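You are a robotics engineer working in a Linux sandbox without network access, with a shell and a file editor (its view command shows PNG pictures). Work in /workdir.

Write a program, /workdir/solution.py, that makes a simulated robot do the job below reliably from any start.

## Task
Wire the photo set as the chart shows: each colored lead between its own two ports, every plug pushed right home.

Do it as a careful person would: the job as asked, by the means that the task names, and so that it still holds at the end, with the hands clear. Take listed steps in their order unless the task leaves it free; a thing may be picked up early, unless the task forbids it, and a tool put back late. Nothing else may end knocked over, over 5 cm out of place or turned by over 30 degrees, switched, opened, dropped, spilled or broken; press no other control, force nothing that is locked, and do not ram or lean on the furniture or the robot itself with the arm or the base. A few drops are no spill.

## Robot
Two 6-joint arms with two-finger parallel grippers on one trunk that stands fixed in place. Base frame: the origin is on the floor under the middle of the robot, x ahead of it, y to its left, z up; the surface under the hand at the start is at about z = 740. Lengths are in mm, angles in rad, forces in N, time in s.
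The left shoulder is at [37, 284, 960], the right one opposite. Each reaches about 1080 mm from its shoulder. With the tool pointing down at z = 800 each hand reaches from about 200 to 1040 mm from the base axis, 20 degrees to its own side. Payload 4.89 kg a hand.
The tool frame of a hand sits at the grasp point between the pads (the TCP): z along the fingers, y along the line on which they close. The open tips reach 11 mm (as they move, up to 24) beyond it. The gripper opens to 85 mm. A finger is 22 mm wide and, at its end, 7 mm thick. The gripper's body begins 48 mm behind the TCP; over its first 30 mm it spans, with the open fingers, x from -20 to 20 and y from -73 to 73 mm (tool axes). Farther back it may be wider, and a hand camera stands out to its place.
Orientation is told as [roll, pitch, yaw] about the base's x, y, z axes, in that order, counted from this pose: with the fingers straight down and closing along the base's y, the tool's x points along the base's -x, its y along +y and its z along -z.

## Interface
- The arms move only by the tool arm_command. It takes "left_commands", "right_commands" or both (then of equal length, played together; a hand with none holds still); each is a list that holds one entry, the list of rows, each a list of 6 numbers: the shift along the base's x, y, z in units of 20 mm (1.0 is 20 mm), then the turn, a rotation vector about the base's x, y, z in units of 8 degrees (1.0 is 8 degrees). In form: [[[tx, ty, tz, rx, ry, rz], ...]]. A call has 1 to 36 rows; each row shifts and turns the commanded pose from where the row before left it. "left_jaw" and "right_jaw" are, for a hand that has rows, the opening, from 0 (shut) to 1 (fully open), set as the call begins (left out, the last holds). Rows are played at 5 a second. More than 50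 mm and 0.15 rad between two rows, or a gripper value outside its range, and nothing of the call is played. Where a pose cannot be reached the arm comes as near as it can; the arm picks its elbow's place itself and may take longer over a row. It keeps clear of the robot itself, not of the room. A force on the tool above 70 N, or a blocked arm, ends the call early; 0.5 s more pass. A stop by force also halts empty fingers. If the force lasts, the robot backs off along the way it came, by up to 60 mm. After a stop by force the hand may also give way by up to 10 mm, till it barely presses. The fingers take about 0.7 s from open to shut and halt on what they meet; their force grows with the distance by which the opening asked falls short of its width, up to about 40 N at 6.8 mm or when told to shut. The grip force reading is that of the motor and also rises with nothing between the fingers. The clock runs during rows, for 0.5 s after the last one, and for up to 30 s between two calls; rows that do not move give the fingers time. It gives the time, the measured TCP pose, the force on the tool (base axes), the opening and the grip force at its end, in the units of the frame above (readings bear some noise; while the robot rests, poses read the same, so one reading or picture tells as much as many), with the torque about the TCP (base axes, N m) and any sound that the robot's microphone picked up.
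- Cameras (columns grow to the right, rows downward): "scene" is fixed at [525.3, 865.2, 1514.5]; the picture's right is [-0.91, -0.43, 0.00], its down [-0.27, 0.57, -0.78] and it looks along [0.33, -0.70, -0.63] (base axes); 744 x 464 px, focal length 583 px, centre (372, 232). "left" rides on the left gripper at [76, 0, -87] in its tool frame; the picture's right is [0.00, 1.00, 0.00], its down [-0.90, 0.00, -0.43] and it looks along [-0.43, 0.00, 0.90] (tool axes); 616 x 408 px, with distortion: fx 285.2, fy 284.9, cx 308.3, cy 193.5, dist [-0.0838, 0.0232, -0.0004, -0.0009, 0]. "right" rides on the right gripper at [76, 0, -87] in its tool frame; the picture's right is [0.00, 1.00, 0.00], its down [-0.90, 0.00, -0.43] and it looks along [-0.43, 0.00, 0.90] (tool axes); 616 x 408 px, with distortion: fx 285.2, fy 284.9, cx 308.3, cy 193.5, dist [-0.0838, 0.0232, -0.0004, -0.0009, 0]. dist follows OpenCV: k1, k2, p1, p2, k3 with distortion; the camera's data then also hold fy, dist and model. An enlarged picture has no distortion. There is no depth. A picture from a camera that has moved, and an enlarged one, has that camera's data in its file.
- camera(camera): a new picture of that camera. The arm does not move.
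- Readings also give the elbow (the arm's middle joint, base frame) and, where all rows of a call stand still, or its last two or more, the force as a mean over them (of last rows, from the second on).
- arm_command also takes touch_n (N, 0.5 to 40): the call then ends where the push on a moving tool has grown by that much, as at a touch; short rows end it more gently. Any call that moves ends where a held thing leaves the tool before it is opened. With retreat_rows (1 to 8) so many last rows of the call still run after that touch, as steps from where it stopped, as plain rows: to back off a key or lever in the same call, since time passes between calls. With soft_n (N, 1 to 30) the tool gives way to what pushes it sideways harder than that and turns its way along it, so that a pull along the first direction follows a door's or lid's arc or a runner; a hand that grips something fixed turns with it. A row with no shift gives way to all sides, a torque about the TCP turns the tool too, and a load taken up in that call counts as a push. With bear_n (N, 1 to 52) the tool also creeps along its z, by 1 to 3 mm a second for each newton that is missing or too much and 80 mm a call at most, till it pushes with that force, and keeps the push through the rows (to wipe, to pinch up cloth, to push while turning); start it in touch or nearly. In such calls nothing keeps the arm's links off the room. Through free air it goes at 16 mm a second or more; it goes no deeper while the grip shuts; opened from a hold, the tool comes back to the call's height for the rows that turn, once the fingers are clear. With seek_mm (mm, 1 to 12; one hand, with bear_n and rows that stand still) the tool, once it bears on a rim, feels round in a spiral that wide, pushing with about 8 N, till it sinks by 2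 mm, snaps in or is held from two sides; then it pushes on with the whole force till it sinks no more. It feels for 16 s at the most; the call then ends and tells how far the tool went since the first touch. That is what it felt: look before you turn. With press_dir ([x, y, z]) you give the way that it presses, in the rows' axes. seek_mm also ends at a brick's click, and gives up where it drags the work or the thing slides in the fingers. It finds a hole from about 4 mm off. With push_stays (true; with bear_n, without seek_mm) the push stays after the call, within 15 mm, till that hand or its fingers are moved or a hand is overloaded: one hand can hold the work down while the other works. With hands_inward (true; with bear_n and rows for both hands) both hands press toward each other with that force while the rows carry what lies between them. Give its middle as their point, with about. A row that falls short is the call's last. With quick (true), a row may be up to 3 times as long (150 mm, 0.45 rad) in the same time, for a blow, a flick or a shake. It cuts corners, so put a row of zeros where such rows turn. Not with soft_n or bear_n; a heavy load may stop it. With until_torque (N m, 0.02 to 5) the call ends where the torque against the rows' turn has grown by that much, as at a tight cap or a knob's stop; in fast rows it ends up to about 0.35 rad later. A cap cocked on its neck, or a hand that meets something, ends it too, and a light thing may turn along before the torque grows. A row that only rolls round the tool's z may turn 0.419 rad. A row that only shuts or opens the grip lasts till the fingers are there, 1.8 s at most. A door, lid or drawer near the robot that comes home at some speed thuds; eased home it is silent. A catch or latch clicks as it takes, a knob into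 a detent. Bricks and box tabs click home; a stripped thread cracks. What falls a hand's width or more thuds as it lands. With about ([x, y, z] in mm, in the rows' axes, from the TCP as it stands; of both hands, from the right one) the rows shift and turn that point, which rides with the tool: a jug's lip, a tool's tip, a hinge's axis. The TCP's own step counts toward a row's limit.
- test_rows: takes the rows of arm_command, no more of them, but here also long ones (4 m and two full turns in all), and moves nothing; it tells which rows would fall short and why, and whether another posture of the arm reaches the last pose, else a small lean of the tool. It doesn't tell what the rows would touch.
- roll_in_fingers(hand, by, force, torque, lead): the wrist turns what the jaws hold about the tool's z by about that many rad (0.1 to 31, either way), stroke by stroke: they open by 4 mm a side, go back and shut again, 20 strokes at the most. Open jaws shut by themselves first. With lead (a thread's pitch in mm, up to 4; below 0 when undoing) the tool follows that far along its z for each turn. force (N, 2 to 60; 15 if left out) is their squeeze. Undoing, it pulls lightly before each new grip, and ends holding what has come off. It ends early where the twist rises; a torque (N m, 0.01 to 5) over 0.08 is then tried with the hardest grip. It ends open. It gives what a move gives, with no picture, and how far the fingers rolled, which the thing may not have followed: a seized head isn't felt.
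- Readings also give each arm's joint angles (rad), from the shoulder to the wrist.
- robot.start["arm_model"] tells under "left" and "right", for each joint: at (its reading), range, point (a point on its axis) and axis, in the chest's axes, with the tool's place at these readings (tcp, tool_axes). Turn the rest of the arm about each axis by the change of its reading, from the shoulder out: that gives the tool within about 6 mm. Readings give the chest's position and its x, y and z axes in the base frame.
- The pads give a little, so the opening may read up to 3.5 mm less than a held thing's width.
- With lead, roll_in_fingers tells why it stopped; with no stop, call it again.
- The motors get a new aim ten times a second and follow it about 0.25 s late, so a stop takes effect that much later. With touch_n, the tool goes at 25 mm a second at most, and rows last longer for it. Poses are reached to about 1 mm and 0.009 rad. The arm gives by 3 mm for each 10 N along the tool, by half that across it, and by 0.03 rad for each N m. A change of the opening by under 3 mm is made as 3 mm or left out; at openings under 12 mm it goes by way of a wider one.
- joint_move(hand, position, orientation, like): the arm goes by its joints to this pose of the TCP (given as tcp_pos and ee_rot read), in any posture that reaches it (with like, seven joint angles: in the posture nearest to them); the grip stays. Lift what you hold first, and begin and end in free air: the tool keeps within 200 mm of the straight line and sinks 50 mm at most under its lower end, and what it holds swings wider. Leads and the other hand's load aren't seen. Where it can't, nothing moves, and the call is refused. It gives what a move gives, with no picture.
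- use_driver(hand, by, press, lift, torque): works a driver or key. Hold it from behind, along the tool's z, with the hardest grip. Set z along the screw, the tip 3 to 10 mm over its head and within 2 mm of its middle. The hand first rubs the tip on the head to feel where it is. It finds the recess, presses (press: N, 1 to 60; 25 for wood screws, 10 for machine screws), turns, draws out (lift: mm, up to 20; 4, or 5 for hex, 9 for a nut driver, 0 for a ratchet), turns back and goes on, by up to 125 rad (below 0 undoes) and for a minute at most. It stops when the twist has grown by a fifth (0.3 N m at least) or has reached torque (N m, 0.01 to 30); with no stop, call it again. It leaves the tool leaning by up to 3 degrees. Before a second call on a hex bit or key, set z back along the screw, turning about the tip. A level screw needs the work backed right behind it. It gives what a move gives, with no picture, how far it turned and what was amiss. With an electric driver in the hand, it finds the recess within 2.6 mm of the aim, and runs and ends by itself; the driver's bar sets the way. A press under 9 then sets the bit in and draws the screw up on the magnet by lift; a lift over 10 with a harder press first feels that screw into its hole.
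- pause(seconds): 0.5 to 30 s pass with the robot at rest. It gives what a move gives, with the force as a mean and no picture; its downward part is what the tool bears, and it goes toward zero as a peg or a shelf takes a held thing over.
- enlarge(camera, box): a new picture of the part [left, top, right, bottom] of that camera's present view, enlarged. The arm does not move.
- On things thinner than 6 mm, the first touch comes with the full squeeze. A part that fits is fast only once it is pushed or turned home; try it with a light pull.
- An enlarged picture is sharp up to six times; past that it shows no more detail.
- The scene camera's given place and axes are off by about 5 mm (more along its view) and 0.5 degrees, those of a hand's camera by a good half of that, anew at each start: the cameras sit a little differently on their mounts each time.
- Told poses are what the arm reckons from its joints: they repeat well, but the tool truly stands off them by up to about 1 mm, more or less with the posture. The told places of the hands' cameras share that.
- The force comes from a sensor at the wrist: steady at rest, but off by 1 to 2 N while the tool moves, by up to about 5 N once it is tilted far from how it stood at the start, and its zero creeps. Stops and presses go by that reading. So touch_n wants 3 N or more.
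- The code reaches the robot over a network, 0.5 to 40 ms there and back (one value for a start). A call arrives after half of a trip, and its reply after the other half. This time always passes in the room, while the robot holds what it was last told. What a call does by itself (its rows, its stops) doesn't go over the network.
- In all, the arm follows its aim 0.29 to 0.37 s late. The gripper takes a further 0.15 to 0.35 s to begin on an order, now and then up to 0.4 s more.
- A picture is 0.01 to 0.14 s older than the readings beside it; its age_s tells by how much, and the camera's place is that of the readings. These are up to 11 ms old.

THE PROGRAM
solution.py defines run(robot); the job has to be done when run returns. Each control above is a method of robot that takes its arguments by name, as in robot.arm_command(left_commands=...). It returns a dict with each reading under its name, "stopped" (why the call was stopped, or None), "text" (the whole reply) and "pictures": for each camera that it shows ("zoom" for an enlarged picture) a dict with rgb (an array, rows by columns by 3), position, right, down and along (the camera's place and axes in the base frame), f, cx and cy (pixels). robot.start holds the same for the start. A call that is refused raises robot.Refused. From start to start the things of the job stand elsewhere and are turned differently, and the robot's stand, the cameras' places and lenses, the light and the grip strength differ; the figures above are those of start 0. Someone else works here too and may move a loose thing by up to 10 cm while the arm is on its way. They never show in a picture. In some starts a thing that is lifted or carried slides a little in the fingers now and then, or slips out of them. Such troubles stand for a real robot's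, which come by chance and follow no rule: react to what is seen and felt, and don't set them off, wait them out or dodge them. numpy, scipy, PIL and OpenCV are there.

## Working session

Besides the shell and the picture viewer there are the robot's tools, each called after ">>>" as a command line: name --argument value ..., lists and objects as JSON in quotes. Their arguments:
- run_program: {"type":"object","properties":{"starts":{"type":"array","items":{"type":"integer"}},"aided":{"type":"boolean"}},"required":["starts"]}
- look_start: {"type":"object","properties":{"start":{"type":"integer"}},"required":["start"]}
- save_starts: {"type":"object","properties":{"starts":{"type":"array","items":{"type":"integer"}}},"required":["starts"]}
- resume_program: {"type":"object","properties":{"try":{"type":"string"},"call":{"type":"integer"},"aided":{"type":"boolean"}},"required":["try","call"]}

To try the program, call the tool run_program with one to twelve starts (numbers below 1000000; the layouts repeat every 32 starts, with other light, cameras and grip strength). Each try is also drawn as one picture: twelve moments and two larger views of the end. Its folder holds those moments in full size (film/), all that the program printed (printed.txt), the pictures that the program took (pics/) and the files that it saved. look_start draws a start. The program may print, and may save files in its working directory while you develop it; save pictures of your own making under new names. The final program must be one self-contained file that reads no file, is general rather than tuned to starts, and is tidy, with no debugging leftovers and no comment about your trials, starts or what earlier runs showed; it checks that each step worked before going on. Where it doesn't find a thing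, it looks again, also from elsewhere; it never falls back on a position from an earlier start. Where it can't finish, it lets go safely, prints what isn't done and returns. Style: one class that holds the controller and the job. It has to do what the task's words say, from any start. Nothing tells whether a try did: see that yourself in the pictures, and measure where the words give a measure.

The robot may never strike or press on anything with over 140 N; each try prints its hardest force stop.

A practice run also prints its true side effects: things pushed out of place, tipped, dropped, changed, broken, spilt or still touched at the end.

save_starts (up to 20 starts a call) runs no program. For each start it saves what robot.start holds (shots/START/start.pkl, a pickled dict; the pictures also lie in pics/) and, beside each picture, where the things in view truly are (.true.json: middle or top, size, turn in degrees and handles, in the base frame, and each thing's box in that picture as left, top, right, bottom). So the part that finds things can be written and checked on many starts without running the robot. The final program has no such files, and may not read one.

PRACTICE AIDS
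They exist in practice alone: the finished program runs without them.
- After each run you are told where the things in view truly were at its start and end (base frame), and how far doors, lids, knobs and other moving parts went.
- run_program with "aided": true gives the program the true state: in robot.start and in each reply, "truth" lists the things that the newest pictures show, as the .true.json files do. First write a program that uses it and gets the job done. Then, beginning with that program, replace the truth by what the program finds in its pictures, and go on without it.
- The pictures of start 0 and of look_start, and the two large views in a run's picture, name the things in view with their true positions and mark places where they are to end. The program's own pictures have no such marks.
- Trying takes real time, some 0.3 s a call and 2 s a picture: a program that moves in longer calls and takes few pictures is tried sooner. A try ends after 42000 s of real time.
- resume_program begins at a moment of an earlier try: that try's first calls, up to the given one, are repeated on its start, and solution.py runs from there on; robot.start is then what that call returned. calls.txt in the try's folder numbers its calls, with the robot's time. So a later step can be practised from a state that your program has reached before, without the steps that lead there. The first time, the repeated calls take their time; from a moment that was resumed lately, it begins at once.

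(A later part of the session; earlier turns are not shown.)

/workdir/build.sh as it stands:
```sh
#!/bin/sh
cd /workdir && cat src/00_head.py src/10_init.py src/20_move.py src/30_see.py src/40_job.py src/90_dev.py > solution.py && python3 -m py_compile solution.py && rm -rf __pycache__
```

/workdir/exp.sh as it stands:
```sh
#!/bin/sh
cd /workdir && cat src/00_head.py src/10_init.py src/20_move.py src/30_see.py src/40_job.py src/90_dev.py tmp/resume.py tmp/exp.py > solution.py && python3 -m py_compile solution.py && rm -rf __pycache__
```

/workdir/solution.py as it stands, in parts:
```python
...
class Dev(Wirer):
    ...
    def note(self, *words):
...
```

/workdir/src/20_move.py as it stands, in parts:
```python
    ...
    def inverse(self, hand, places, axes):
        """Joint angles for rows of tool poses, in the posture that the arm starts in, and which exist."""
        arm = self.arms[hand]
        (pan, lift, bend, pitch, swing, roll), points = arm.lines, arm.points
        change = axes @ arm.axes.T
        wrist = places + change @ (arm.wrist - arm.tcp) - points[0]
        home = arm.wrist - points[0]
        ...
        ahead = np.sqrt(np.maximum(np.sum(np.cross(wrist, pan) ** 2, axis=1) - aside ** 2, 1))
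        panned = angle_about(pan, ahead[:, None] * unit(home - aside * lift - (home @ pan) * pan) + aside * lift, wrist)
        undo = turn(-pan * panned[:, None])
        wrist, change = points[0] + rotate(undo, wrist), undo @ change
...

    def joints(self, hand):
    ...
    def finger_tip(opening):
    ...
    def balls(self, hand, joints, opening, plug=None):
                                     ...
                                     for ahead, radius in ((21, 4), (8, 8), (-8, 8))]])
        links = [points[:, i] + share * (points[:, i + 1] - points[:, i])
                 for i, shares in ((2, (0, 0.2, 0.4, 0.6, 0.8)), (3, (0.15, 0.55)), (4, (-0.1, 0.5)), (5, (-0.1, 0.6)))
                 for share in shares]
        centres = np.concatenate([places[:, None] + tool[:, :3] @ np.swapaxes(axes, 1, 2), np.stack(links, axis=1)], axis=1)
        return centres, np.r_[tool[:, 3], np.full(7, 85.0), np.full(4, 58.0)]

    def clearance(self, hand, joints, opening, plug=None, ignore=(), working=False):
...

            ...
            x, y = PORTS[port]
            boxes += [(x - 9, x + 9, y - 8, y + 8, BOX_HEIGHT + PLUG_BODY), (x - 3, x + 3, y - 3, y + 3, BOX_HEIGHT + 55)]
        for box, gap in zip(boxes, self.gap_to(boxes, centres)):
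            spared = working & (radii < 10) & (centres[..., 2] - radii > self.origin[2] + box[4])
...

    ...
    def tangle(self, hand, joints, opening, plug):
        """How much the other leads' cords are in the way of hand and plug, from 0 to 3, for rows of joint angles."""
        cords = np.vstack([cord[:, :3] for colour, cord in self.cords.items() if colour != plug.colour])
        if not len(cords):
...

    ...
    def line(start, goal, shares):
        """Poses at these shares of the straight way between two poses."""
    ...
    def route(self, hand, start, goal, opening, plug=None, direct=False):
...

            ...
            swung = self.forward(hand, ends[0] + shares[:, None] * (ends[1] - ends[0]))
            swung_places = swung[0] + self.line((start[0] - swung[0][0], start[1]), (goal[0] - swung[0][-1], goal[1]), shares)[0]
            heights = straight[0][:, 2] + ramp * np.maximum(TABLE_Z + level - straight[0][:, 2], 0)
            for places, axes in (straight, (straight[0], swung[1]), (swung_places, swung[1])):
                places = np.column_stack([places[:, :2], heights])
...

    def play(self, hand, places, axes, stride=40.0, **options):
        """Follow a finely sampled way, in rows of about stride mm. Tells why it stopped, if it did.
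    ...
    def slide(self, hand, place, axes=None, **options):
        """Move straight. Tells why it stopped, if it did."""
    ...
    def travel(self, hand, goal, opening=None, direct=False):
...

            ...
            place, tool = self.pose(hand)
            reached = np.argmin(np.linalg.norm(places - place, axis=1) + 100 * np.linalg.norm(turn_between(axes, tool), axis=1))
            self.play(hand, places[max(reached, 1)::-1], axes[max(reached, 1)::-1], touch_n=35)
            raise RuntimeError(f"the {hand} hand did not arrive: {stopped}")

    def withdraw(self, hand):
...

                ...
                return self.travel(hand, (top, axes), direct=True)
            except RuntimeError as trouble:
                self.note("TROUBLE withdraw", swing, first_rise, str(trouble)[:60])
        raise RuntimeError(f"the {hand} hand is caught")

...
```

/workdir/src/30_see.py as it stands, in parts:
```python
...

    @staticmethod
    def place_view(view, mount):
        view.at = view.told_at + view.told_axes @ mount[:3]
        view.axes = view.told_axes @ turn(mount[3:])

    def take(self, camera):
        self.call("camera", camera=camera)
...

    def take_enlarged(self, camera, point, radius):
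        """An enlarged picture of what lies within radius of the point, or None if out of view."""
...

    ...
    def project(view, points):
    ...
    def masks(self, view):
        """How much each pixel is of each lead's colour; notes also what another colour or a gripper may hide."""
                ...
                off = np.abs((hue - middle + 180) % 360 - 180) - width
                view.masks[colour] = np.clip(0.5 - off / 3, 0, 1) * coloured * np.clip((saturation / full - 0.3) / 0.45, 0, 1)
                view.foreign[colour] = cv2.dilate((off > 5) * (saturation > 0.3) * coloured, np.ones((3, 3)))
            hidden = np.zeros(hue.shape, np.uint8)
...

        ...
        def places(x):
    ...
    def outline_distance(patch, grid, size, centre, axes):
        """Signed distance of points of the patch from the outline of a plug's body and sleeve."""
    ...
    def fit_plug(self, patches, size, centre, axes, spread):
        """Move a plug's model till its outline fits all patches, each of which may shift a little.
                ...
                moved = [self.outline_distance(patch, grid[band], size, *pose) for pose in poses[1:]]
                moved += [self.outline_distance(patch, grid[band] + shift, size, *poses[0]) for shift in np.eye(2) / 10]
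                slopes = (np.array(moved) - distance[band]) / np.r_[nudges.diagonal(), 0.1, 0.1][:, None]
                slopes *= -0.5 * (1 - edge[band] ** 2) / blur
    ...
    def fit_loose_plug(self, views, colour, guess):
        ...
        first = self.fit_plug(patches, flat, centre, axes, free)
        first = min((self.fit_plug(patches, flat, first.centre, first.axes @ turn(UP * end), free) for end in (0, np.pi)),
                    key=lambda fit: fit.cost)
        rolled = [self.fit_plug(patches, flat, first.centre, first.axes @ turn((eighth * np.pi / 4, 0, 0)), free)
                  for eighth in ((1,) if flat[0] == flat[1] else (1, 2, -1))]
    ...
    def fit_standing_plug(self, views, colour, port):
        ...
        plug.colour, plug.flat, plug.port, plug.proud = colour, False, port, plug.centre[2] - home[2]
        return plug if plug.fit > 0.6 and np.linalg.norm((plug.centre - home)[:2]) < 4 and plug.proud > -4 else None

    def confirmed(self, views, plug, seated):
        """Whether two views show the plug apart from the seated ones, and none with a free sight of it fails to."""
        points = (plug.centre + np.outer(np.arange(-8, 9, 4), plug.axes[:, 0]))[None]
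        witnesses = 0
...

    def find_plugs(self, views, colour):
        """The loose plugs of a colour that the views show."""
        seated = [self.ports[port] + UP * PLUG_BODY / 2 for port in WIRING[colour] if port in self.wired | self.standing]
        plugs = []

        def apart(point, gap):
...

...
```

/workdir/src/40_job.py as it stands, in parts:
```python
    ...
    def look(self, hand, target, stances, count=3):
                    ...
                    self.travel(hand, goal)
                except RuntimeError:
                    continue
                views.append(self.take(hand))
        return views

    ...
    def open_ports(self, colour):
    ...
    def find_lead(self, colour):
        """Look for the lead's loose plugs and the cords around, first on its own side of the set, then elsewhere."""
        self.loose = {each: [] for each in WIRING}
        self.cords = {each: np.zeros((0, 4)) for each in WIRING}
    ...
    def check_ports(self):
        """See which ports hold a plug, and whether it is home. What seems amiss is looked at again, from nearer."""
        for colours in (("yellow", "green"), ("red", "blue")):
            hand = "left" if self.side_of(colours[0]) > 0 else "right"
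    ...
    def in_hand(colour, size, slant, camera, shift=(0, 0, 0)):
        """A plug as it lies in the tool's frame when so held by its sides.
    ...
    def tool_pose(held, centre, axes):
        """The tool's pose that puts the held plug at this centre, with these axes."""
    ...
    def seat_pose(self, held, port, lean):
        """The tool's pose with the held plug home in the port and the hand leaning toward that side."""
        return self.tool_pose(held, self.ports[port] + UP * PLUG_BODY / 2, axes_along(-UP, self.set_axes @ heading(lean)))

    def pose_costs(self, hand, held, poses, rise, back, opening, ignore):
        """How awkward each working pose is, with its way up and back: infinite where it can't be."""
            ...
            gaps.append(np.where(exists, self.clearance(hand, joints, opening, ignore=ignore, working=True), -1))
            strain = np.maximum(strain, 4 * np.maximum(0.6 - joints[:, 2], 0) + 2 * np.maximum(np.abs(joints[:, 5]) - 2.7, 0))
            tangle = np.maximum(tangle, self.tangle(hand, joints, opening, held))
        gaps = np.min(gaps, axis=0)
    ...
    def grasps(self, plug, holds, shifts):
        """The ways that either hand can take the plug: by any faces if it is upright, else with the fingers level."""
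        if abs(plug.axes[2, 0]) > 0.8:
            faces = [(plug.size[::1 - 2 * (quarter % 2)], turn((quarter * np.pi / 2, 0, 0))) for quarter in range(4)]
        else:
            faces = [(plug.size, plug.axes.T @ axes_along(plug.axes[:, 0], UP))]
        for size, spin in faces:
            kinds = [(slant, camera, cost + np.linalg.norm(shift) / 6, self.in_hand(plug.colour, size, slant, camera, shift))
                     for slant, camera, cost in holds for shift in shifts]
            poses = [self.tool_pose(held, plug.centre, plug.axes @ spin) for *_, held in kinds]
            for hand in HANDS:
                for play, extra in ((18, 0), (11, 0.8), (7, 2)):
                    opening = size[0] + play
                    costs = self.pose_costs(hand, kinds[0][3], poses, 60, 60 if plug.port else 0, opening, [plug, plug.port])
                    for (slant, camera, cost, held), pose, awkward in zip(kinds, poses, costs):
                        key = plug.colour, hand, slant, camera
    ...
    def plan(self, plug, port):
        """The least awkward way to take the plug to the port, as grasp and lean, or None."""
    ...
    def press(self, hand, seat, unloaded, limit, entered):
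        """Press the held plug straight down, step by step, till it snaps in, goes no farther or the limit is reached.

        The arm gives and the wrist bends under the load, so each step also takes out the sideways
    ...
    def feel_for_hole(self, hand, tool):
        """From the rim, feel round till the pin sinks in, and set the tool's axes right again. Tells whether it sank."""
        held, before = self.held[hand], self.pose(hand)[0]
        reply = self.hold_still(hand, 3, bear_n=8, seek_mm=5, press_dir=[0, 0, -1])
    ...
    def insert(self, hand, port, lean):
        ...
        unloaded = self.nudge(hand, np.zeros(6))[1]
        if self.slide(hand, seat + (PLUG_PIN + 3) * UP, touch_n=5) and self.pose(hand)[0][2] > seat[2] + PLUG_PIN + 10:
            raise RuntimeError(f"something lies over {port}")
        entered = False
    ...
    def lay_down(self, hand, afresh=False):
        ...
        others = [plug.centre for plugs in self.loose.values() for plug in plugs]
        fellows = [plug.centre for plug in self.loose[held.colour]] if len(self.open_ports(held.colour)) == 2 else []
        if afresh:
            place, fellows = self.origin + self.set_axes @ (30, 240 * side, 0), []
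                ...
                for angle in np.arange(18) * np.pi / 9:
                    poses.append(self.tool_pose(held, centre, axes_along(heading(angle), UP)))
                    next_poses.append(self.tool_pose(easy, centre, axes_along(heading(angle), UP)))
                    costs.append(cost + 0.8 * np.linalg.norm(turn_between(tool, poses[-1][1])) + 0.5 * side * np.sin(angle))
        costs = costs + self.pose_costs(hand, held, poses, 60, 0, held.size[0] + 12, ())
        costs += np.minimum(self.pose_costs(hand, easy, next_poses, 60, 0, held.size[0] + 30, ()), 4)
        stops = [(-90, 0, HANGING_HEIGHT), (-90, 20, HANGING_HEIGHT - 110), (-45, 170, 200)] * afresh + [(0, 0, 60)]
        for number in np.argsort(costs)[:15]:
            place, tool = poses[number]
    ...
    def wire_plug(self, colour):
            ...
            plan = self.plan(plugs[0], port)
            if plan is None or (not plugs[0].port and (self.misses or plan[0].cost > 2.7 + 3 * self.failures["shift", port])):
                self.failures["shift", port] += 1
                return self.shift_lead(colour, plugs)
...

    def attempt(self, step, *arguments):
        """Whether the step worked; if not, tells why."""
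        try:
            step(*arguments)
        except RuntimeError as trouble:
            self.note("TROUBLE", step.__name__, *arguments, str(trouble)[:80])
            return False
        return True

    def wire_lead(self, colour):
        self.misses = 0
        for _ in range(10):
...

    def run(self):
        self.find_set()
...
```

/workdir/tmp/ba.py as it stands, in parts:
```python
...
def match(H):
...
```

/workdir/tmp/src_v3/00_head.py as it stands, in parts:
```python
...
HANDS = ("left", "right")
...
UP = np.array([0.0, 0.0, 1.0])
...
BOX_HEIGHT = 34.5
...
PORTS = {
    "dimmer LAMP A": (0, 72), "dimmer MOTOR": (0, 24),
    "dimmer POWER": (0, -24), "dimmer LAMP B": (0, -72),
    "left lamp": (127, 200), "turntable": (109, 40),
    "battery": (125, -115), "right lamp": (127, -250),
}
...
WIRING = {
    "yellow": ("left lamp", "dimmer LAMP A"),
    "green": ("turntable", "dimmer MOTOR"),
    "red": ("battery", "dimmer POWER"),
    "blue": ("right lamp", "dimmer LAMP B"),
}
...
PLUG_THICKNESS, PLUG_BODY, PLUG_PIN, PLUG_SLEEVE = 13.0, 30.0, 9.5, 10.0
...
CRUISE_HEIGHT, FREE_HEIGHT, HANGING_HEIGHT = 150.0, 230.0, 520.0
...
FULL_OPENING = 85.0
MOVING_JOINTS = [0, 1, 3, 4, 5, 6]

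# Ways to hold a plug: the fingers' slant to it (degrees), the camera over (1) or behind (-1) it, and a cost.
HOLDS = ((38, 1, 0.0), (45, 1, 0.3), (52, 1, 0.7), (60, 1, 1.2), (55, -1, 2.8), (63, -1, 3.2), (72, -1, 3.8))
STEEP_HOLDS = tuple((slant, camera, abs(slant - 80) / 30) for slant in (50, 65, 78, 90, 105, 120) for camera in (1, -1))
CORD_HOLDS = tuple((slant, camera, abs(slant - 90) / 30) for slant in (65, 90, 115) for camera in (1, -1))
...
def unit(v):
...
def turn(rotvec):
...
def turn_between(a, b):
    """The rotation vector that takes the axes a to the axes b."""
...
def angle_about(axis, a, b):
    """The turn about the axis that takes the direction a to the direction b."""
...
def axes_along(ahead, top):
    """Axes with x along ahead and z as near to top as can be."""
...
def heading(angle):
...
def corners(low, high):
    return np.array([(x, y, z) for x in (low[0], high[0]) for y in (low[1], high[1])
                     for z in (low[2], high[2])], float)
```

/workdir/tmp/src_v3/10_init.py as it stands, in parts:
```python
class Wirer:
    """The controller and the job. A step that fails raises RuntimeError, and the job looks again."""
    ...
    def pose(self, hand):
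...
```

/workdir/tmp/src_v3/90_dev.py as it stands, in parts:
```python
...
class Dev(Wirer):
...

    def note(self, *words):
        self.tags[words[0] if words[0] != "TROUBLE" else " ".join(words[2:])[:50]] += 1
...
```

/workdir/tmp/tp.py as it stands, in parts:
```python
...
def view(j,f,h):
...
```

```bash
cd /workdir && python3 - <<'EOF'
import re
def sub(path, old, new):
    s=open(path).read()
    assert s.count(old)==1, (path, old, s.count(old))
    open(path,'w').write(s.replace(old,new))
p='src/30_see.py'
s=open(p).read()
a=s.index('    def take_enlarged('); b=s.index('    @staticmethod\n    def project(')
open(p,'w').write(s[:a]+s[b:])
sub(p,'''    @staticmethod
    def gripper_blocks(opening):
        """The gripper as convex blocks in the tool's frame, a little oversize."""
        half = opening / 2
        tip = 25.5 - 13 * (opening / FULL_OPENING) ** 2.3
''','''    def gripper_blocks(self, opening):
        """The gripper as convex blocks in the tool's frame, a little oversize."""
        half, tip = opening / 2, self.finger_tip(opening) + 1.5
''')
sub(p,'''                view.masks[colour] = np.clip(0.5 - off / 3, 0, 1) * coloured * np.clip((saturation / full - 0.3) / 0.45, 0, 1)
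''','''                pure = np.clip((saturation / full - 0.3) / 0.45, 0, 1)
                view.masks[colour] = np.clip(0.5 - off / 3, 0, 1) * coloured * pure
''')
sub(p,'''        first = min((self.fit_plug(patches, flat, first.centre, first.axes @ turn(UP * end), free) for end in (0, np.pi)),
                    key=lambda fit: fit.cost)
''','''        first = min((self.fit_plug(patches, flat, first.centre, first.axes @ turn(UP * end), free)
                     for end in (0, np.pi)), key=lambda fit: fit.cost)
''')
sub(p,'''                moved += [self.outline_distance(patch, grid[band] + shift, size, *poses[0]) for shift in np.eye(2) / 10]
''','''                moved += [self.outline_distance(patch, grid[band] + step, size, *poses[0]) for step in np.eye(2) / 10]
''')
sub(p,'''        """Whether two views show the plug apart from the seated ones, and none with a free sight of it fails to."""
''','''        """Whether two views show the plug apart from the seated ones, and no view with a free sight misses it."""
''')
sub(p,'''        return plug if plug.fit > 0.6 and np.linalg.norm((plug.centre - home)[:2]) < 4 and plug.proud > -4 else None
''','''        in_port = np.linalg.norm((plug.centre - home)[:2]) < 4 and plug.proud > -4
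        return plug if plug.fit > 0.6 and in_port else None
''')
sub(p,'''        seated = [self.ports[port] + UP * PLUG_BODY / 2 for port in WIRING[colour] if port in self.wired | self.standing]
''','''        seated = [self.ports[port] + UP * PLUG_BODY / 2 for port in WIRING[colour]
                  if port in self.wired | self.standing]
''')
p='src/20_move.py'
sub(p,'''        panned = angle_about(pan, ahead[:, None] * unit(home - aside * lift - (home @ pan) * pan) + aside * lift, wrist)
''','''        outward = unit(home - aside * lift - (home @ pan) * pan)
        panned = angle_about(pan, ahead[:, None] * outward + aside * lift, wrist)
''')
sub(p,'''        links = [points[:, i] + share * (points[:, i + 1] - points[:, i])
                 for i, shares in ((2, (0, 0.2, 0.4, 0.6, 0.8)), (3, (0.15, 0.55)), (4, (-0.1, 0.5)), (5, (-0.1, 0.6)))
                 for share in shares]
        centres = np.concatenate([places[:, None] + tool[:, :3] @ np.swapaxes(axes, 1, 2), np.stack(links, axis=1)], axis=1)
        return centres, np.r_[tool[:, 3], np.full(7, 85.0), np.full(4, 58.0)]
''','''        links = np.stack([points[:, i] + share * (points[:, i + 1] - points[:, i]) for i, share, _ in ARM_BALLS], 1)
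        centres = np.concatenate([places[:, None] + tool[:, :3] @ np.swapaxes(axes, 1, 2), links], axis=1)
        return centres, np.r_[tool[:, 3], [radius for *_, radius in ARM_BALLS]]
''')
sub('src/00_head.py','''MOVING_JOINTS = [0, 1, 3, 4, 5, 6]
''','''MOVING_JOINTS = [0, 1, 3, 4, 5, 6]
# Forearm and wrist as balls: the link, the share of its length and the radius.
ARM_BALLS = ((2, 0, 85), (2, 0.2, 85), (2, 0.4, 85), (2, 0.6, 85), (2, 0.8, 85), (3, 0.15, 85), (3, 0.55, 85),
             (4, -0.1, 58), (4, 0.5, 58), (5, -0.1, 58), (5, 0.6, 58))
''')
sub(p,'''            boxes += [(x - 9, x + 9, y - 8, y + 8, BOX_HEIGHT + PLUG_BODY), (x - 3, x + 3, y - 3, y + 3, BOX_HEIGHT + 55)]
''','''            boxes.append((x - 9, x + 9, y - 8, y + 8, BOX_HEIGHT + PLUG_BODY))
            boxes.append((x - 3, x + 3, y - 3, y + 3, BOX_HEIGHT + 55))
''')
sub(p,'''            swung_places = swung[0] + self.line((start[0] - swung[0][0], start[1]), (goal[0] - swung[0][-1], goal[1]), shares)[0]
''','''            drift = np.outer(1 - shares, start[0] - swung[0][0]) + np.outer(shares, goal[0] - swung[0][-1])
''')
sub(p,'(swung_places, swung[1])','(swung[0] + drift, swung[1])')
sub(p,'''            reached = np.argmin(np.linalg.norm(places - place, axis=1) + 100 * np.linalg.norm(turn_between(axes, tool), axis=1))
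            self.play(hand, places[max(reached, 1)::-1], axes[max(reached, 1)::-1], touch_n=35)
''','''            off = np.linalg.norm(places - place, axis=1) + 100 * np.linalg.norm(turn_between(axes, tool), axis=1)
            reached = max(np.argmin(off), 1)
            self.play(hand, places[reached::-1], axes[reached::-1], touch_n=35)
''')
sub(p,'''            except RuntimeError as trouble:
                self.note("TROUBLE withdraw", swing, first_rise, str(trouble)[:60])
''','''            except RuntimeError:
                self.note("TROUBLE withdraw", swing, first_rise)
                continue
''')
sub(p,'''        """How much the other leads' cords are in the way of hand and plug, from 0 to 3, for rows of joint angles."""
''','''        """How much other leads' cords are in the way of hand and plug, from 0 to 3, for rows of joint angles."""
''')
p='src/40_job.py'
sub(p,'''        """Look for the lead's loose plugs and the cords around, first on its own side of the set, then elsewhere."""
''','''        """Look for the lead's loose plugs and the cords around, first on its own side, then elsewhere."""
''')
sub(p,'''        """See which ports hold a plug, and whether it is home. What seems amiss is looked at again, from nearer."""
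''','''        """See which ports hold a plug, and whether it is home. What seems amiss is looked at again."""
''')
sub(p,'''        return self.tool_pose(held, self.ports[port] + UP * PLUG_BODY / 2, axes_along(-UP, self.set_axes @ heading(lean)))
''','''        axes = axes_along(-UP, self.set_axes @ heading(lean))
        return self.tool_pose(held, self.ports[port] + UP * PLUG_BODY / 2, axes)
''')
sub(p,'''            strain = np.maximum(strain, 4 * np.maximum(0.6 - joints[:, 2], 0) + 2 * np.maximum(np.abs(joints[:, 5]) - 2.7, 0))
''','''            stretched, wound = np.maximum(0.6 - joints[:, 2], 0), np.maximum(np.abs(joints[:, 5]) - 2.7, 0)
            strain = np.maximum(strain, 4 * stretched + 2 * wound)
''')
sub(p,'''        """The ways that either hand can take the plug: by any faces if it is upright, else with the fingers level."""
        if abs(plug.axes[2, 0]) > 0.8:
            faces = [(plug.size[::1 - 2 * (quarter % 2)], turn((quarter * np.pi / 2, 0, 0))) for quarter in range(4)]
''','''        """The ways that either hand can take the plug: by any faces if it is upright, else by its sides."""
        if abs(plug.axes[2, 0]) > 0.8:
            faces = [(plug.size[::-1] if quarter % 2 else plug.size, turn((quarter * np.pi / 2, 0, 0)))
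                     for quarter in range(4)]
''')
sub(p,'''            kinds = [(slant, camera, cost + np.linalg.norm(shift) / 6, self.in_hand(plug.colour, size, slant, camera, shift))
                     for slant, camera, cost in holds for shift in shifts]
''','''            kinds = [(slant, camera, cost + np.linalg.norm(shift) / 6,
                      self.in_hand(plug.colour, size, slant, camera, shift))
                     for slant, camera, cost in holds for shift in shifts]
''')
sub(p,'''                    opening = size[0] + play
                    costs = self.pose_costs(hand, kinds[0][3], poses, 60, 60 if plug.port else 0, opening, [plug, plug.port])
''','''                    opening, back = size[0] + play, 60 if plug.port else 0
                    costs = self.pose_costs(hand, kinds[0][3], poses, 60, back, opening, [plug, plug.port])
''')
sub(p,'''        if self.slide(hand, seat + (PLUG_PIN + 3) * UP, touch_n=5) and self.pose(hand)[0][2] > seat[2] + PLUG_PIN + 10:
''','''        stopped = self.slide(hand, seat + (PLUG_PIN + 3) * UP, touch_n=5)
        if stopped and self.pose(hand)[0][2] > seat[2] + PLUG_PIN + 10:
''')
sub(p,'''                    poses.append(self.tool_pose(held, centre, axes_along(heading(angle), UP)))
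                    next_poses.append(self.tool_pose(easy, centre, axes_along(heading(angle), UP)))
                    costs.append(cost + 0.8 * np.linalg.norm(turn_between(tool, poses[-1][1])) + 0.5 * side * np.sin(angle))
''','''                    poses.append(self.tool_pose(held, centre, axes_along(heading(angle), UP)))
                    next_poses.append(self.tool_pose(easy, centre, axes_along(heading(angle), UP)))
                    twist = np.linalg.norm(turn_between(tool, poses[-1][1]))
                    costs.append(cost + 0.8 * twist + 0.5 * side * np.sin(angle))
''')
sub(p,'''        fellows = [plug.centre for plug in self.loose[held.colour]] if len(self.open_ports(held.colour)) == 2 else []
''','''        fellows = [plug.centre for plug in self.loose[held.colour] if len(self.open_ports(held.colour)) == 2]
''')
sub(p,'''        stops = [(-90, 0, HANGING_HEIGHT), (-90, 20, HANGING_HEIGHT - 110), (-45, 170, 200)] * afresh + [(0, 0, 60)]
''','''        loop = [(-90, 0, HANGING_HEIGHT), (-90, 20, HANGING_HEIGHT - 110), (-45, 170, 200)]
        stops = (loop if afresh else []) + [(0, 0, 60)]
''')
sub(p,'''            if plan is None or (not plugs[0].port and (self.misses or plan[0].cost > 2.7 + 3 * self.failures["shift", port])):
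''','''            awkward = plan and (self.misses or plan[0].cost > 2.7 + 3 * self.failures["shift", port])
            if plan is None or (awkward and not plugs[0].port):
''')
sub(p,'''        """Press the held plug straight down, step by step, till it snaps in, goes no farther or the limit is reached.
''','''        """Press the held plug straight down, step by step, till it snaps in, sticks or the limit is reached.
''')
sub(p,'''        """From the rim, feel round till the pin sinks in, and set the tool's axes right again. Tells whether it sank."""
''','''        """From the rim, feel round till the pin sinks in, and set the tool's axes right. Tells whether it sank."""
''')
sub(p,'''            self.note("TROUBLE", step.__name__, *arguments, str(trouble)[:80])
''','''            self.note("TROUBLE", step.__name__, *arguments, str(trouble)[:80])
            print(f"{step.__name__}: {trouble}")
''')
s=open(p).read()
a=s.index('    def run(self):')
s=s[:a]+'''    def wire_set(self):
        """Wire lead after lead, and go round again for what the last look finds undone."""
        for _ in range(3):
            for colour in WIRING:
                self.wire_lead(colour)
            if self.attempt(self.check_ports) and len(self.wired) == len(PORTS):
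                return

    def run(self):
        if self.attempt(self.find_set):
            self.note("origin", self.origin)
            self.wire_set()
        for hand in HANDS:
            self.attempt(self.park, hand)
        undone = [port for port in PORTS if port not in self.wired]
        print("Not done, no plug is home in: " + ", ".join(undone) if undone else "All eight plugs are home.")
'''
open(p,'w').write(s)
sub('src/00_head.py','''for z in (low[2], high[2])], float)


''','''for z in (low[2], high[2])], float)
''')
EOF
cat > final.sh <<'EOF'
#!/bin/sh
cd /workdir && python3 - <<'PY'
import re
src=''.join(open(f'src/{n}').read() for n in ('00_head.py','10_init.py','20_move.py','30_see.py','40_job.py'))
lines=[l for l in src.split('\n') if not re.match(r'\s*(self\.note\(|self\.probe\(|curve[ .]|lying\.free =)',l)]
text='\n'.join(lines).rstrip()+'\n\n\ndef run(robot):\n    Wirer(robot).run()\n'
compile(text,'solution.py','exec')
open('solution.py','w').write(text)
print(len(lines),[(i+1,len(l)) for i,l in enumerate(lines) if len(l)>120])
PY
EOF
chmod +x final.sh; ./final.sh; grep -n "note\|probe\|curve\|\.free" solution.py; sed -n 112,128p solution.py; grep -n -B2 -A1 "the arms" solution.py; tail -25 solution.py
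```

```text
1286 []
460:        """How much each pixel is of each lead's colour; notes also what another colour or a gripper may hide."""
1268:                    self.attempt(self.free_hand, hand)
    return np.column_stack([ahead, side, np.cross(ahead, side)])


def heading(angle):
    return np.array([np.cos(angle), np.sin(angle), 0.0])


def corners(low, high):
    return np.array([(x, y, z) for x in (low[0], high[0]) for y in (low[1], high[1])
                     for z in (low[2], high[2])], float)


class Wirer:
    """The controller and the job. A step that fails raises RuntimeError, and the job looks again."""

    def __init__(self, robot):
        self.robot = robot
153-        return self.state[hand + "_grip_width"]
154-
155:    # ------------------------------------------------------------------ the arms
156-
        for _ in range(10):
            if self.open_ports(colour) and not self.attempt(self.wire_plug, colour):
                for hand in HANDS:
                    self.attempt(self.free_hand, hand)
                self.attempt(self.check_ports)

    def wire_set(self):
        """Wire lead after lead, and go round again for what the last look finds undone."""
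        for _ in range(3):
            for colour in WIRING:
                self.wire_lead(colour)
            if self.attempt(self.check_ports) and len(self.wired) == len(PORTS):
                return

    def run(self):
        if self.attempt(self.find_set):
            self.wire_set()
        for hand in HANDS:
            self.attempt(self.park, hand)
        undone = [port for port in PORTS if port not in self.wired]
        print("Not done, no plug is home in: " + ", ".join(undone) if undone else "All eight plugs are home.")


def run(robot):
    Wirer(robot).run()
```

```bash
cd /workdir && sed -i 's/        except RuntimeError as trouble:\n            self.note("TROUBLE", step/XX/' src/40_job.py && python3 - <<'EOF'
p='src/40_job.py'
s=open(p).read()
old='''            step(*arguments)
        except RuntimeError as trouble:
'''
assert old in s
s=s.replace(old,'''            step(*arguments)
        except (RuntimeError, ValueError) as trouble:
''')
open(p,'w').write(s)
p='src/90_dev.py'
s=open(p).read()
s=s.replace('''    def note(self, *words):''','''    def attempt(self, step, *arguments):
        try:
            step(*arguments)
        except (RuntimeError, ValueError) as trouble:
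            if isinstance(trouble, ValueError):
                traceback.print_exc(file=self.log)
            self.note("TROUBLE", step.__name__, *arguments, str(trouble)[:80])
            return False
        return True

    def note(self, *words):''')
open(p,'w').write(s)
EOF
./build.sh; df -h /workdir | tail -1; du -sh runs
```

```text
/dev/vda        252G  3.7G   78G   5% /
2.2G	runs
```

>>> run_program --starts '[116,119,120,122,123,124,127,97,98,111,115,125]' --aided true

```text
start 116: the program ran to its end; ended at 704 s after 313 calls; force stops 0; side effects: none; picture: runs/022_start116/film.png
truly, at the start (base frame, mm): yellow lead middle [804.0, 394.0, 744.0]; yellow plug middle [772.0, 262.0, 747.0], turned 178.0 degrees; yellow plug middle [826.0, 261.0, 747.0], turned 179.0 degrees; green lead middle [792.0, 306.0, 742.0]; green plug middle [706.0, 200.0, 746.0], turned 153.0 degrees; green plug middle [754.0, 175.0, 746.0], turned 152.0 degrees; red lead middle [648.0, -226.0, 742.0]; red plug middle [667.0, -91.0, 746.0], turned -19.0 degrees; red plug middle [718.0, -109.0, 746.0], turned -19.0 degrees; blue lead middle [826.0, -278.0, 742.0]; blue plug middle [802.0, -144.0, 746.0], turned -1.0 degrees; blue plug middle [856.0, -145.0, 746.0], turned -1.0 degrees
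truly, at the end (base frame, mm): yellow lead middle [899.0, 140.0, 848.0]; yellow plug middle [788.0, 102.0, 784.0], turned 97.0 degrees; yellow plug middle [915.0, 230.0, 784.0], turned 166.0 degrees; green lead middle [852.0, 140.0, 840.0]; green plug middle [788.0, 54.0, 784.0], turned 68.0 degrees; green plug middle [897.0, 70.0, 784.0], turned 143.0 degrees; red lead middle [870.0, -75.0, 788.0]; red plug middle [788.0, 6.0, 785.0], turned -180.0 degrees; red plug middle [913.0, -85.0, 785.0], turned 179.0 degrees; blue lead middle [858.0, -169.0, 799.0]; blue plug middle [788.0, -42.0, 784.0], turned 82.0 degrees; blue plug middle [915.0, -220.0, 784.0], turned 158.0 degrees
All eight plugs are home.
{}

start 119: the program ran to its end; ended at 813 s after 336 calls; force stops 0; side effects: none; picture: runs/022_start119/film.png
truly, at the start (base frame, mm): yellow lead middle [813.0, 342.0, 742.0]; yellow plug middle [789.0, 208.0, 746.0], turned -179.0 degrees; yellow plug middle [843.0, 210.0, 746.0], turned -179.0 degrees; green lead middle [746.0, 280.0, 742.0]; green plug middle [721.0, 147.0, 746.0], turned -179.0 degrees; green plug middle [775.0, 147.0, 746.0], turned -179.0 degrees; red lead middle [695.0, -343.0, 742.0]; red plug middle [663.0, -211.0, 746.0], turned 2.0 degrees; red plug middle [717.0, -209.0, 746.0], turned 2.0 degrees; blue lead middle [777.0, -364.0, 742.0]; blue plug middle [800.0, -230.0, 746.0], turned -21.0 degrees; blue plug middle [850.0, -249.0, 746.0], turned -21.0 degrees
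truly, at the end (base frame, mm): yellow lead middle [823.0, 180.0, 802.0]; yellow plug middle [788.0, 52.0, 785.0], turned 150.0 degrees; yellow plug middle [915.0, 180.0, 784.0], turned 158.0 degrees; green lead middle [831.0, 83.0, 811.0]; green plug middle [897.0, 20.0, 784.0], turned 135.0 degrees; green plug middle [788.0, 4.0, 784.0], turned -7.0 degrees; red lead middle [872.0, -124.0, 788.0]; red plug middle [788.0, -44.0, 785.0], turned 180.0 degrees; red plug middle [913.0, -135.0, 785.0], turned 180.0 degrees; blue lead middle [832.0, -221.0, 802.0]; blue plug middle [788.0, -92.0, 784.0], turned 180.0 degrees; blue plug middle [915.0, -270.0, 784.0], turned 22.0 degrees
All eight plugs are home.
{'shift': 1}

start 120: the program ran to its end; ended at 700 s after 308 calls; force stops 0; side effects: none; picture: runs/022_start120/film.png
truly, at the start (base frame, mm): yellow lead middle [789.0, 463.0, 744.0]; yellow plug middle [801.0, 317.0, 746.0], turned -169.0 degrees; yellow plug middle [850.0, 356.0, 746.0], turned -173.0 degrees; green lead middle [744.0, 468.0, 743.0]; green plug middle [661.0, 367.0, 746.0], turned 150.0 degrees; green plug middle [697.0, 338.0, 746.0], turned 161.0 degrees; red lead middle [655.0, -210.0, 742.0]; red plug middle [659.0, -74.0, 746.0], turned -13.0 degrees; red plug middle [712.0, -87.0, 746.0], turned -13.0 degrees; blue lead middle [783.0, -226.0, 742.0]; blue plug middle [784.0, -90.0, 746.0], turned -12.0 degrees; blue plug middle [837.0, -101.0, 746.0], turned -12.0 degrees
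truly, at the end (base frame, mm): yellow lead middle [813.0, 309.0, 801.0]; yellow plug middle [788.0, 202.0, 784.0], turned 97.0 degrees; yellow plug middle [915.0, 330.0, 784.0], turned 173.0 degrees; green lead middle [858.0, 244.0, 834.0]; green plug middle [897.0, 170.0, 784.0], turned 105.0 degrees; green plug middle [788.0, 154.0, 784.0], turned -75.0 degrees; red lead middle [871.0, 26.0, 788.0]; red plug middle [788.0, 106.0, 785.0], turned 179.0 degrees; red plug middle [913.0, 15.0, 785.0], turned 180.0 degrees; blue lead middle [835.0, -73.0, 801.0]; blue plug middle [789.0, 58.0, 784.0], turned 172.0 degrees
All eight plugs are home.
{}

start 122: the program ran to its end; ended at 877 s after 370 calls; force stops 0; side effects: none; picture: runs/022_start122/film.png
truly, at the start (base frame, mm): yellow lead middle [869.0, 236.0, 742.0]; yellow plug middle [795.0, 121.0, 746.0], turned 159.0 degrees; yellow plug middle [845.0, 102.0, 746.0], turned 159.0 degrees; green lead middle [707.0, 257.0, 742.0]; green plug middle [643.0, 137.0, 746.0], turned 164.0 degrees; green plug middle [694.0, 122.0, 746.0], turned 164.0 degrees; red lead middle [705.0, -355.0, 742.0]; red plug middle [678.0, -222.0, 746.0], turned 0.0 degrees; red plug middle [732.0, -222.0, 746.0], turned 0.0 degrees; blue lead middle [833.0, -424.0, 742.0]; blue plug middle [797.0, -293.0, 746.0], turned 4.0 degrees; blue plug middle [851.0, -289.0, 746.0], turned 4.0 degrees
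truly, at the end (base frame, mm): yellow lead middle [882.0, 111.0, 798.0]; yellow plug middle [788.0, 2.0, 784.0], turned 112.0 degrees; yellow plug middle [915.0, 130.0, 784.0], turned 22.0 degrees; green lead middle [858.0, 43.0, 823.0]; green plug middle [788.0, -46.0, 784.0], turned 98.0 degrees; green plug middle [897.0, -30.0, 784.0], turned 120.0 degrees; red lead middle [874.0, -174.0, 789.0]; red plug middle [788.0, -94.0, 785.0], turned 179.0 degrees; red plug middle [913.0, -185.0, 785.0], turned 180.0 degrees; blue lead middle [828.0, -280.0, 797.0]; blue plug middle [788.0, -142.0, 784.0], turned 82.0 degrees; blue plug middle [915.0, -320.0, 784.0], turned 44.0 degrees
All eight plugs are home.
{'shift': 2, 'seek': 1}

start 123: the program ran to its end; ended at 716 s after 312 calls; force stops 0; side effects: none; picture: runs/022_start123/film.png
truly, at the start (base frame, mm): yellow lead middle [816.0, 384.0, 742.0]; yellow plug middle [778.0, 253.0, 746.0], turned 175.0 degrees; yellow plug middle [832.0, 249.0, 746.0], turned 175.0 degrees; green lead middle [683.0, 330.0, 742.0]; green plug middle [653.0, 198.0, 746.0], turned 179.0 degrees; green plug middle [707.0, 197.0, 746.0], turned 179.0 degrees; red lead middle [718.0, -237.0, 742.0]; red plug middle [662.0, -114.0, 746.0], turned 13.0 degrees; red plug middle [715.0, -102.0, 746.0], turned 13.0 degrees; blue lead middle [855.0, -279.0, 742.0]; blue plug middle [786.0, -165.0, 746.0], turned 26.0 degrees; blue plug middle [834.0, -142.0, 746.0], turned 26.0 degrees
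truly, at the end (base frame, mm): yellow lead middle [838.0, 218.0, 802.0]; yellow plug middle [788.0, 102.0, 784.0], turned 0.0 degrees; yellow plug middle [915.0, 230.0, 784.0], turned 165.0 degrees; green lead middle [859.0, 128.0, 800.0]; green plug middle [788.0, 54.0, 784.0], turned 7.0 degrees; green plug middle [897.0, 70.0, 784.0], turned 142.0 degrees; red lead middle [870.0, -74.0, 788.0]; red plug middle [788.0, 6.0, 785.0], turned 179.0 degrees; red plug middle [913.0, -85.0, 785.0], turned -180.0 degrees; blue lead middle [840.0, -170.0, 800.0]; blue plug middle [788.0, -42.0, 784.0], turned 172.0 degrees; blue plug middle [915.0, -220.0, 784.0], turned 59.0 degrees
All eight plugs are home.
{'  call': 1}

start 124: the program ran to its end; ended at 993 s after 418 calls; force stops 0; side effects: none; picture: runs/022_start124/film.png
truly, at the start (base frame, mm): yellow lead middle [759.0, 359.0, 742.0]; yellow plug middle [775.0, 224.0, 746.0], turned -162.0 degrees; yellow plug middle [826.0, 241.0, 746.0], turned -162.0 degrees; green lead middle [643.0, 290.0, 742.0]; green plug middle [653.0, 155.0, 746.0], turned -164.0 degrees; green plug middle [705.0, 170.0, 746.0], turned -164.0 degrees; red lead middle [727.0, -324.0, 743.0]; red plug middle [658.0, -207.0, 746.0], turned 21.0 degrees; red plug middle [708.0, -191.0, 747.0], turned 11.0 degrees; blue lead middle [783.0, -260.0, 743.0]; blue plug middle [818.0, -129.0, 746.0], turned -27.0 degrees; blue plug middle [867.0, -153.0, 746.0], turned -25.0 degrees
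truly, at the end (base frame, mm): yellow lead middle [821.0, 230.0, 805.0]; yellow plug middle [788.0, 102.0, 784.0], turned 149.0 degrees; yellow plug middle [915.0, 230.0, 784.0], turned 165.0 degrees; green lead middle [851.0, 141.0, 812.0]; green plug middle [788.0, 54.0, 784.0], turned 121.0 degrees; green plug middle [897.0, 70.0, 784.0], turned 142.0 degrees; red lead middle [875.0, -76.0, 788.0]; red plug middle [788.0, 6.0, 785.0], turned 179.0 degrees; red plug middle [913.0, -85.0, 785.0], turned 178.0 degrees; blue lead middle [828.0, -177.0, 792.0]; blue plug middle [915.0, -220.0, 784.0], turned -45.0 degrees; blue plug middle [788.0, -42.0, 784.0], turned -91.0 degrees
All eight plugs are home.
{'shift': 2, '  call': 2}

start 127: the program ran to its end; ended at 776 s after 339 calls; force stops 0; side effects: none; picture: runs/022_start127/film.png
truly, at the start (base frame, mm): yellow lead middle [837.0, 493.0, 742.0]; yellow plug middle [802.0, 361.0, 746.0], turned 177.0 degrees; yellow plug middle [856.0, 358.0, 746.0], turned 177.0 degrees; green lead middle [659.0, 397.0, 742.0]; green plug middle [666.0, 261.0, 746.0], turned -165.0 degrees; green plug middle [719.0, 274.0, 746.0], turned -165.0 degrees; red lead middle [625.0, -171.0, 741.0]; red plug middle [683.0, -48.0, 746.0], turned -37.0 degrees; red plug middle [727.0, -81.0, 746.0], turned -37.0 degrees; blue lead middle [760.0, -180.0, 742.0]; blue plug middle [811.0, -54.0, 746.0], turned -33.0 degrees; blue plug middle [856.0, -84.0, 746.0], turned -33.0 degrees
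truly, at the end (base frame, mm): yellow lead middle [829.0, 330.0, 799.0]; yellow plug middle [788.0, 202.0, 784.0], turned 143.0 degrees; yellow plug middle [915.0, 330.0, 784.0], turned 157.0 degrees; green lead middle [847.0, 242.0, 814.0]; green plug middle [788.0, 153.0, 784.0], turned 120.0 degrees; green plug middle [897.0, 170.0, 784.0], turned 158.0 degrees; red lead middle [879.0, 27.0, 790.0]; red plug middle [788.0, 106.0, 785.0], turned 179.0 degrees; red plug middle [913.0, 15.0, 785.0], turned 179.0 degrees; blue lead middle [834.0, -72.0, 801.0]; blue plug middle [788.0, 58.0, 784.0], turned 172.0 degrees; blue plug middle [915.0, -120.0, 784.0], turned 52.0 degrees
All eight plugs are home.
{'shift': 1}

start 97: the program ran to its end; ended at 1045 s after 433 calls; force stops 0; side effects: none; picture: runs/022_start97/film.png
truly, at the start (base frame, mm): yellow lead middle [826.0, 288.0, 743.0]; yellow plug middle [829.0, 172.0, 746.0], turned 168.0 degrees; yellow plug middle [881.0, 160.0, 746.0], turned 171.0 degrees; green lead middle [796.0, 361.0, 742.0]; green plug middle [774.0, 226.0, 746.0], turned -177.0 degrees; green plug middle [828.0, 229.0, 747.0], turned -178.0 degrees; red lead middle [630.0, -310.0, 742.0]; red plug middle [649.0, -176.0, 746.0], turned -20.0 degrees; red plug middle [700.0, -194.0, 746.0], turned -20.0 degrees; blue lead middle [802.0, -302.0, 742.0]; blue plug middle [796.0, -166.0, 746.0], turned -9.0 degrees; blue plug middle [850.0, -174.0, 746.0], turned -9.0 degrees
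truly, at the end (base frame, mm): yellow lead middle [812.0, 227.0, 793.0]; yellow plug middle [915.0, 230.0, 784.0], turned 121.0 degrees; yellow plug middle [788.0, 102.0, 784.0], turned 120.0 degrees; green lead middle [833.0, 145.0, 825.0]; green plug middle [788.0, 54.0, 784.0], turned 142.0 degrees; green plug middle [897.0, 70.0, 784.0], turned 142.0 degrees; red lead middle [870.0, -75.0, 787.0]; red plug middle [788.0, 5.0, 785.0], turned 179.0 degrees; red plug middle [913.0, -86.0, 785.0], turned 179.0 degrees; blue lead middle [832.0, -171.0, 802.0]; blue plug middle [788.0, -42.0, 784.0], turned 179.0 degrees; blue plug middle [915.0, -220.0, 784.0], turned 22.0 degrees
All eight plugs are home.
{'shift': 4, 'seek': 3}

start 98: the program ran to its end; ended at 1028 s after 444 calls; force stops 0; side effects: none; picture: runs/022_start98/film.png
truly, at the start (base frame, mm): yellow lead middle [895.0, 419.0, 742.0]; yellow plug middle [843.0, 294.0, 746.0], turned 169.0 degrees; yellow plug middle [896.0, 283.0, 746.0], turned 169.0 degrees; green lead middle [738.0, 480.0, 742.0]; green plug middle [770.0, 347.0, 746.0], turned -155.0 degrees; green plug middle [819.0, 370.0, 746.0], turned -155.0 degrees; red lead middle [719.0, -209.0, 742.0]; red plug middle [696.0, -75.0, 746.0], turned -2.0 degrees; red plug middle [750.0, -77.0, 746.0], turned -2.0 degrees; blue lead middle [823.0, -231.0, 742.0]; blue plug middle [838.0, -95.0, 746.0], turned -18.0 degrees; blue plug middle [889.0, -112.0, 746.0], turned -18.0 degrees
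truly, at the end (base frame, mm): yellow lead middle [907.0, 308.0, 806.0]; yellow plug middle [838.0, 202.0, 784.0], turned 143.0 degrees; yellow plug middle [965.0, 330.0, 784.0], turned 31.0 degrees; green lead middle [912.0, 226.0, 801.0]; green plug middle [838.0, 154.0, 784.0], turned 7.0 degrees; green plug middle [947.0, 170.0, 784.0], turned 143.0 degrees; red lead middle [930.0, 80.0, 795.0]; red plug middle [838.0, 106.0, 785.0], turned 179.0 degrees; red plug middle [963.0, 15.0, 785.0], turned -180.0 degrees; blue lead middle [886.0, -73.0, 801.0]; blue plug middle [838.0, 58.0, 784.0], turned 173.0 degrees; blue plug middle [965.0, -120.0, 784.0], turned 52.0 degrees
All eight plugs are home.
{'shift': 3, 'seek': 1, '  call': 1}

start 111: the program ran to its end; ended at 796 s after 337 calls; force stops 0; side effects: none; picture: runs/022_start111/film.png
truly, at the start (base frame, mm): yellow lead middle [802.0, 340.0, 743.0]; yellow plug middle [809.0, 204.0, 746.0], turned -167.0 degrees; yellow plug middle [861.0, 218.0, 746.0], turned -166.0 degrees; green lead middle [773.0, 383.0, 743.0]; green plug middle [698.0, 270.0, 746.0], turned 158.0 degrees; green plug middle [747.0, 251.0, 747.0], turned 161.0 degrees; red lead middle [624.0, -237.0, 741.0]; red plug middle [653.0, -105.0, 746.0], turned -24.0 degrees; red plug middle [702.0, -126.0, 746.0], turned -24.0 degrees; blue lead middle [791.0, -329.0, 742.0]; blue plug middle [770.0, -194.0, 746.0], turned -3.0 degrees; blue plug middle [824.0, -197.0, 746.0], turned -3.0 degrees
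truly, at the end (base frame, mm): yellow lead middle [846.0, 226.0, 792.0]; yellow plug middle [788.0, 102.0, 784.0], turned 83.0 degrees; yellow plug middle [915.0, 230.0, 784.0], turned 76.0 degrees; green lead middle [849.0, 134.0, 812.0]; green plug middle [788.0, 54.0, 784.0], turned 0.0 degrees; green plug middle [897.0, 70.0, 784.0], turned 120.0 degrees; red lead middle [870.0, -74.0, 788.0]; red plug middle [788.0, 5.0, 785.0], turned -179.0 degrees; red plug middle [913.0, -85.0, 785.0], turned -180.0 degrees; blue lead middle [833.0, -171.0, 802.0]; blue plug middle [788.0, -42.0, 784.0], turned 180.0 degrees; blue plug middle [915.0, -220.0, 784.0], turned 22.0 degrees
All eight plugs are home.
{'shift': 1}

start 115: the program ran to its end; ended at 1602 s after 665 calls; force stops 0; side effects: none; picture: runs/022_start115/film.png
truly, at the start (base frame, mm): yellow lead middle [804.0, 339.0, 742.0]; yellow plug middle [790.0, 203.0, 746.0], turned -175.0 degrees; yellow plug middle [844.0, 209.0, 746.0], turned -175.0 degrees; green lead middle [731.0, 406.0, 742.0]; green plug middle [707.0, 272.0, 746.0], turned -179.0 degrees; green plug middle [761.0, 274.0, 746.0], turned -179.0 degrees; red lead middle [808.0, -274.0, 743.0]; red plug middle [759.0, -146.0, 746.0], turned 11.0 degrees; red plug middle [813.0, -140.0, 746.0], turned 9.0 degrees; blue lead middle [824.0, -338.0, 754.0]; blue plug middle [814.0, -200.0, 749.0], turned 4.0 degrees; blue plug middle [862.0, -213.0, 746.0], turned -22.0 degrees
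truly, at the end (base frame, mm): yellow lead middle [816.0, 227.0, 797.0]; yellow plug middle [788.0, 102.0, 784.0], turned 158.0 degrees; yellow plug middle [915.0, 230.0, 784.0], turned 166.0 degrees; green lead middle [858.0, 139.0, 808.0]; green plug middle [788.0, 54.0, 784.0], turned 105.0 degrees; green plug middle [897.0, 70.0, 784.0], turned 143.0 degrees; red lead middle [842.0, -106.0, 794.0]; red plug middle [788.0, 6.0, 785.0], turned 179.0 degrees; red plug middle [913.0, -85.0, 785.0], turned 180.0 degrees; blue lead middle [818.0, -128.0, 813.0]; blue plug middle [788.0, -42.0, 784.0], turned -82.0 degrees
All eight plugs are home.
{'shift': 10, '  call': 10, 'touch': 1, 'blue the right hand did not arrive: stopped in row': 3, 'blue the plug has moved': 1, 'right the right hand did not arrive: stopped in ro': 2}

start 125: the program ran to its end; ended at 833 s after 346 calls; force stops 0; side effects: none; picture: runs/022_start125/film.png
truly, at the start (base frame, mm): yellow lead middle [735.0, 327.0, 743.0]; yellow plug middle [797.0, 207.0, 747.0], turned -142.0 degrees; yellow plug middle [840.0, 239.0, 747.0], turned -142.0 degrees; green lead middle [768.0, 294.0, 744.0]; green plug middle [685.0, 186.0, 746.0], turned 156.0 degrees; green plug middle [734.0, 162.0, 746.0], turned 155.0 degrees; red lead middle [759.0, -302.0, 742.0]; red plug middle [664.0, -205.0, 746.0], turned 33.0 degrees; red plug middle [710.0, -176.0, 746.0], turned 33.0 degrees; blue lead middle [904.0, -231.0, 756.0]; blue plug middle [800.0, -147.0, 746.0], turned 32.0 degrees; blue plug middle [846.0, -119.0, 746.0], turned 32.0 degrees
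truly, at the end (base frame, mm): yellow lead middle [811.0, 232.0, 817.0]; yellow plug middle [788.0, 102.0, 784.0], turned 173.0 degrees; yellow plug middle [915.0, 230.0, 784.0], turned 165.0 degrees; green lead middle [857.0, 128.0, 801.0]; green plug middle [788.0, 54.0, 784.0], turned 0.0 degrees; green plug middle [897.0, 70.0, 784.0], turned 143.0 degrees; red lead middle [876.0, -71.0, 790.0]; red plug middle [788.0, 6.0, 785.0], turned 179.0 degrees; red plug middle [913.0, -85.0, 785.0], turned 179.0 degrees; blue lead middle [884.0, -153.0, 810.0]; blue plug middle [788.0, -42.0, 784.0], turned 173.0 degrees; blue plug middle [915.0, -220.0, 784.0], turned -157.0 degrees
All eight plugs are home.
{'shift': 1, 'seek': 1}
```

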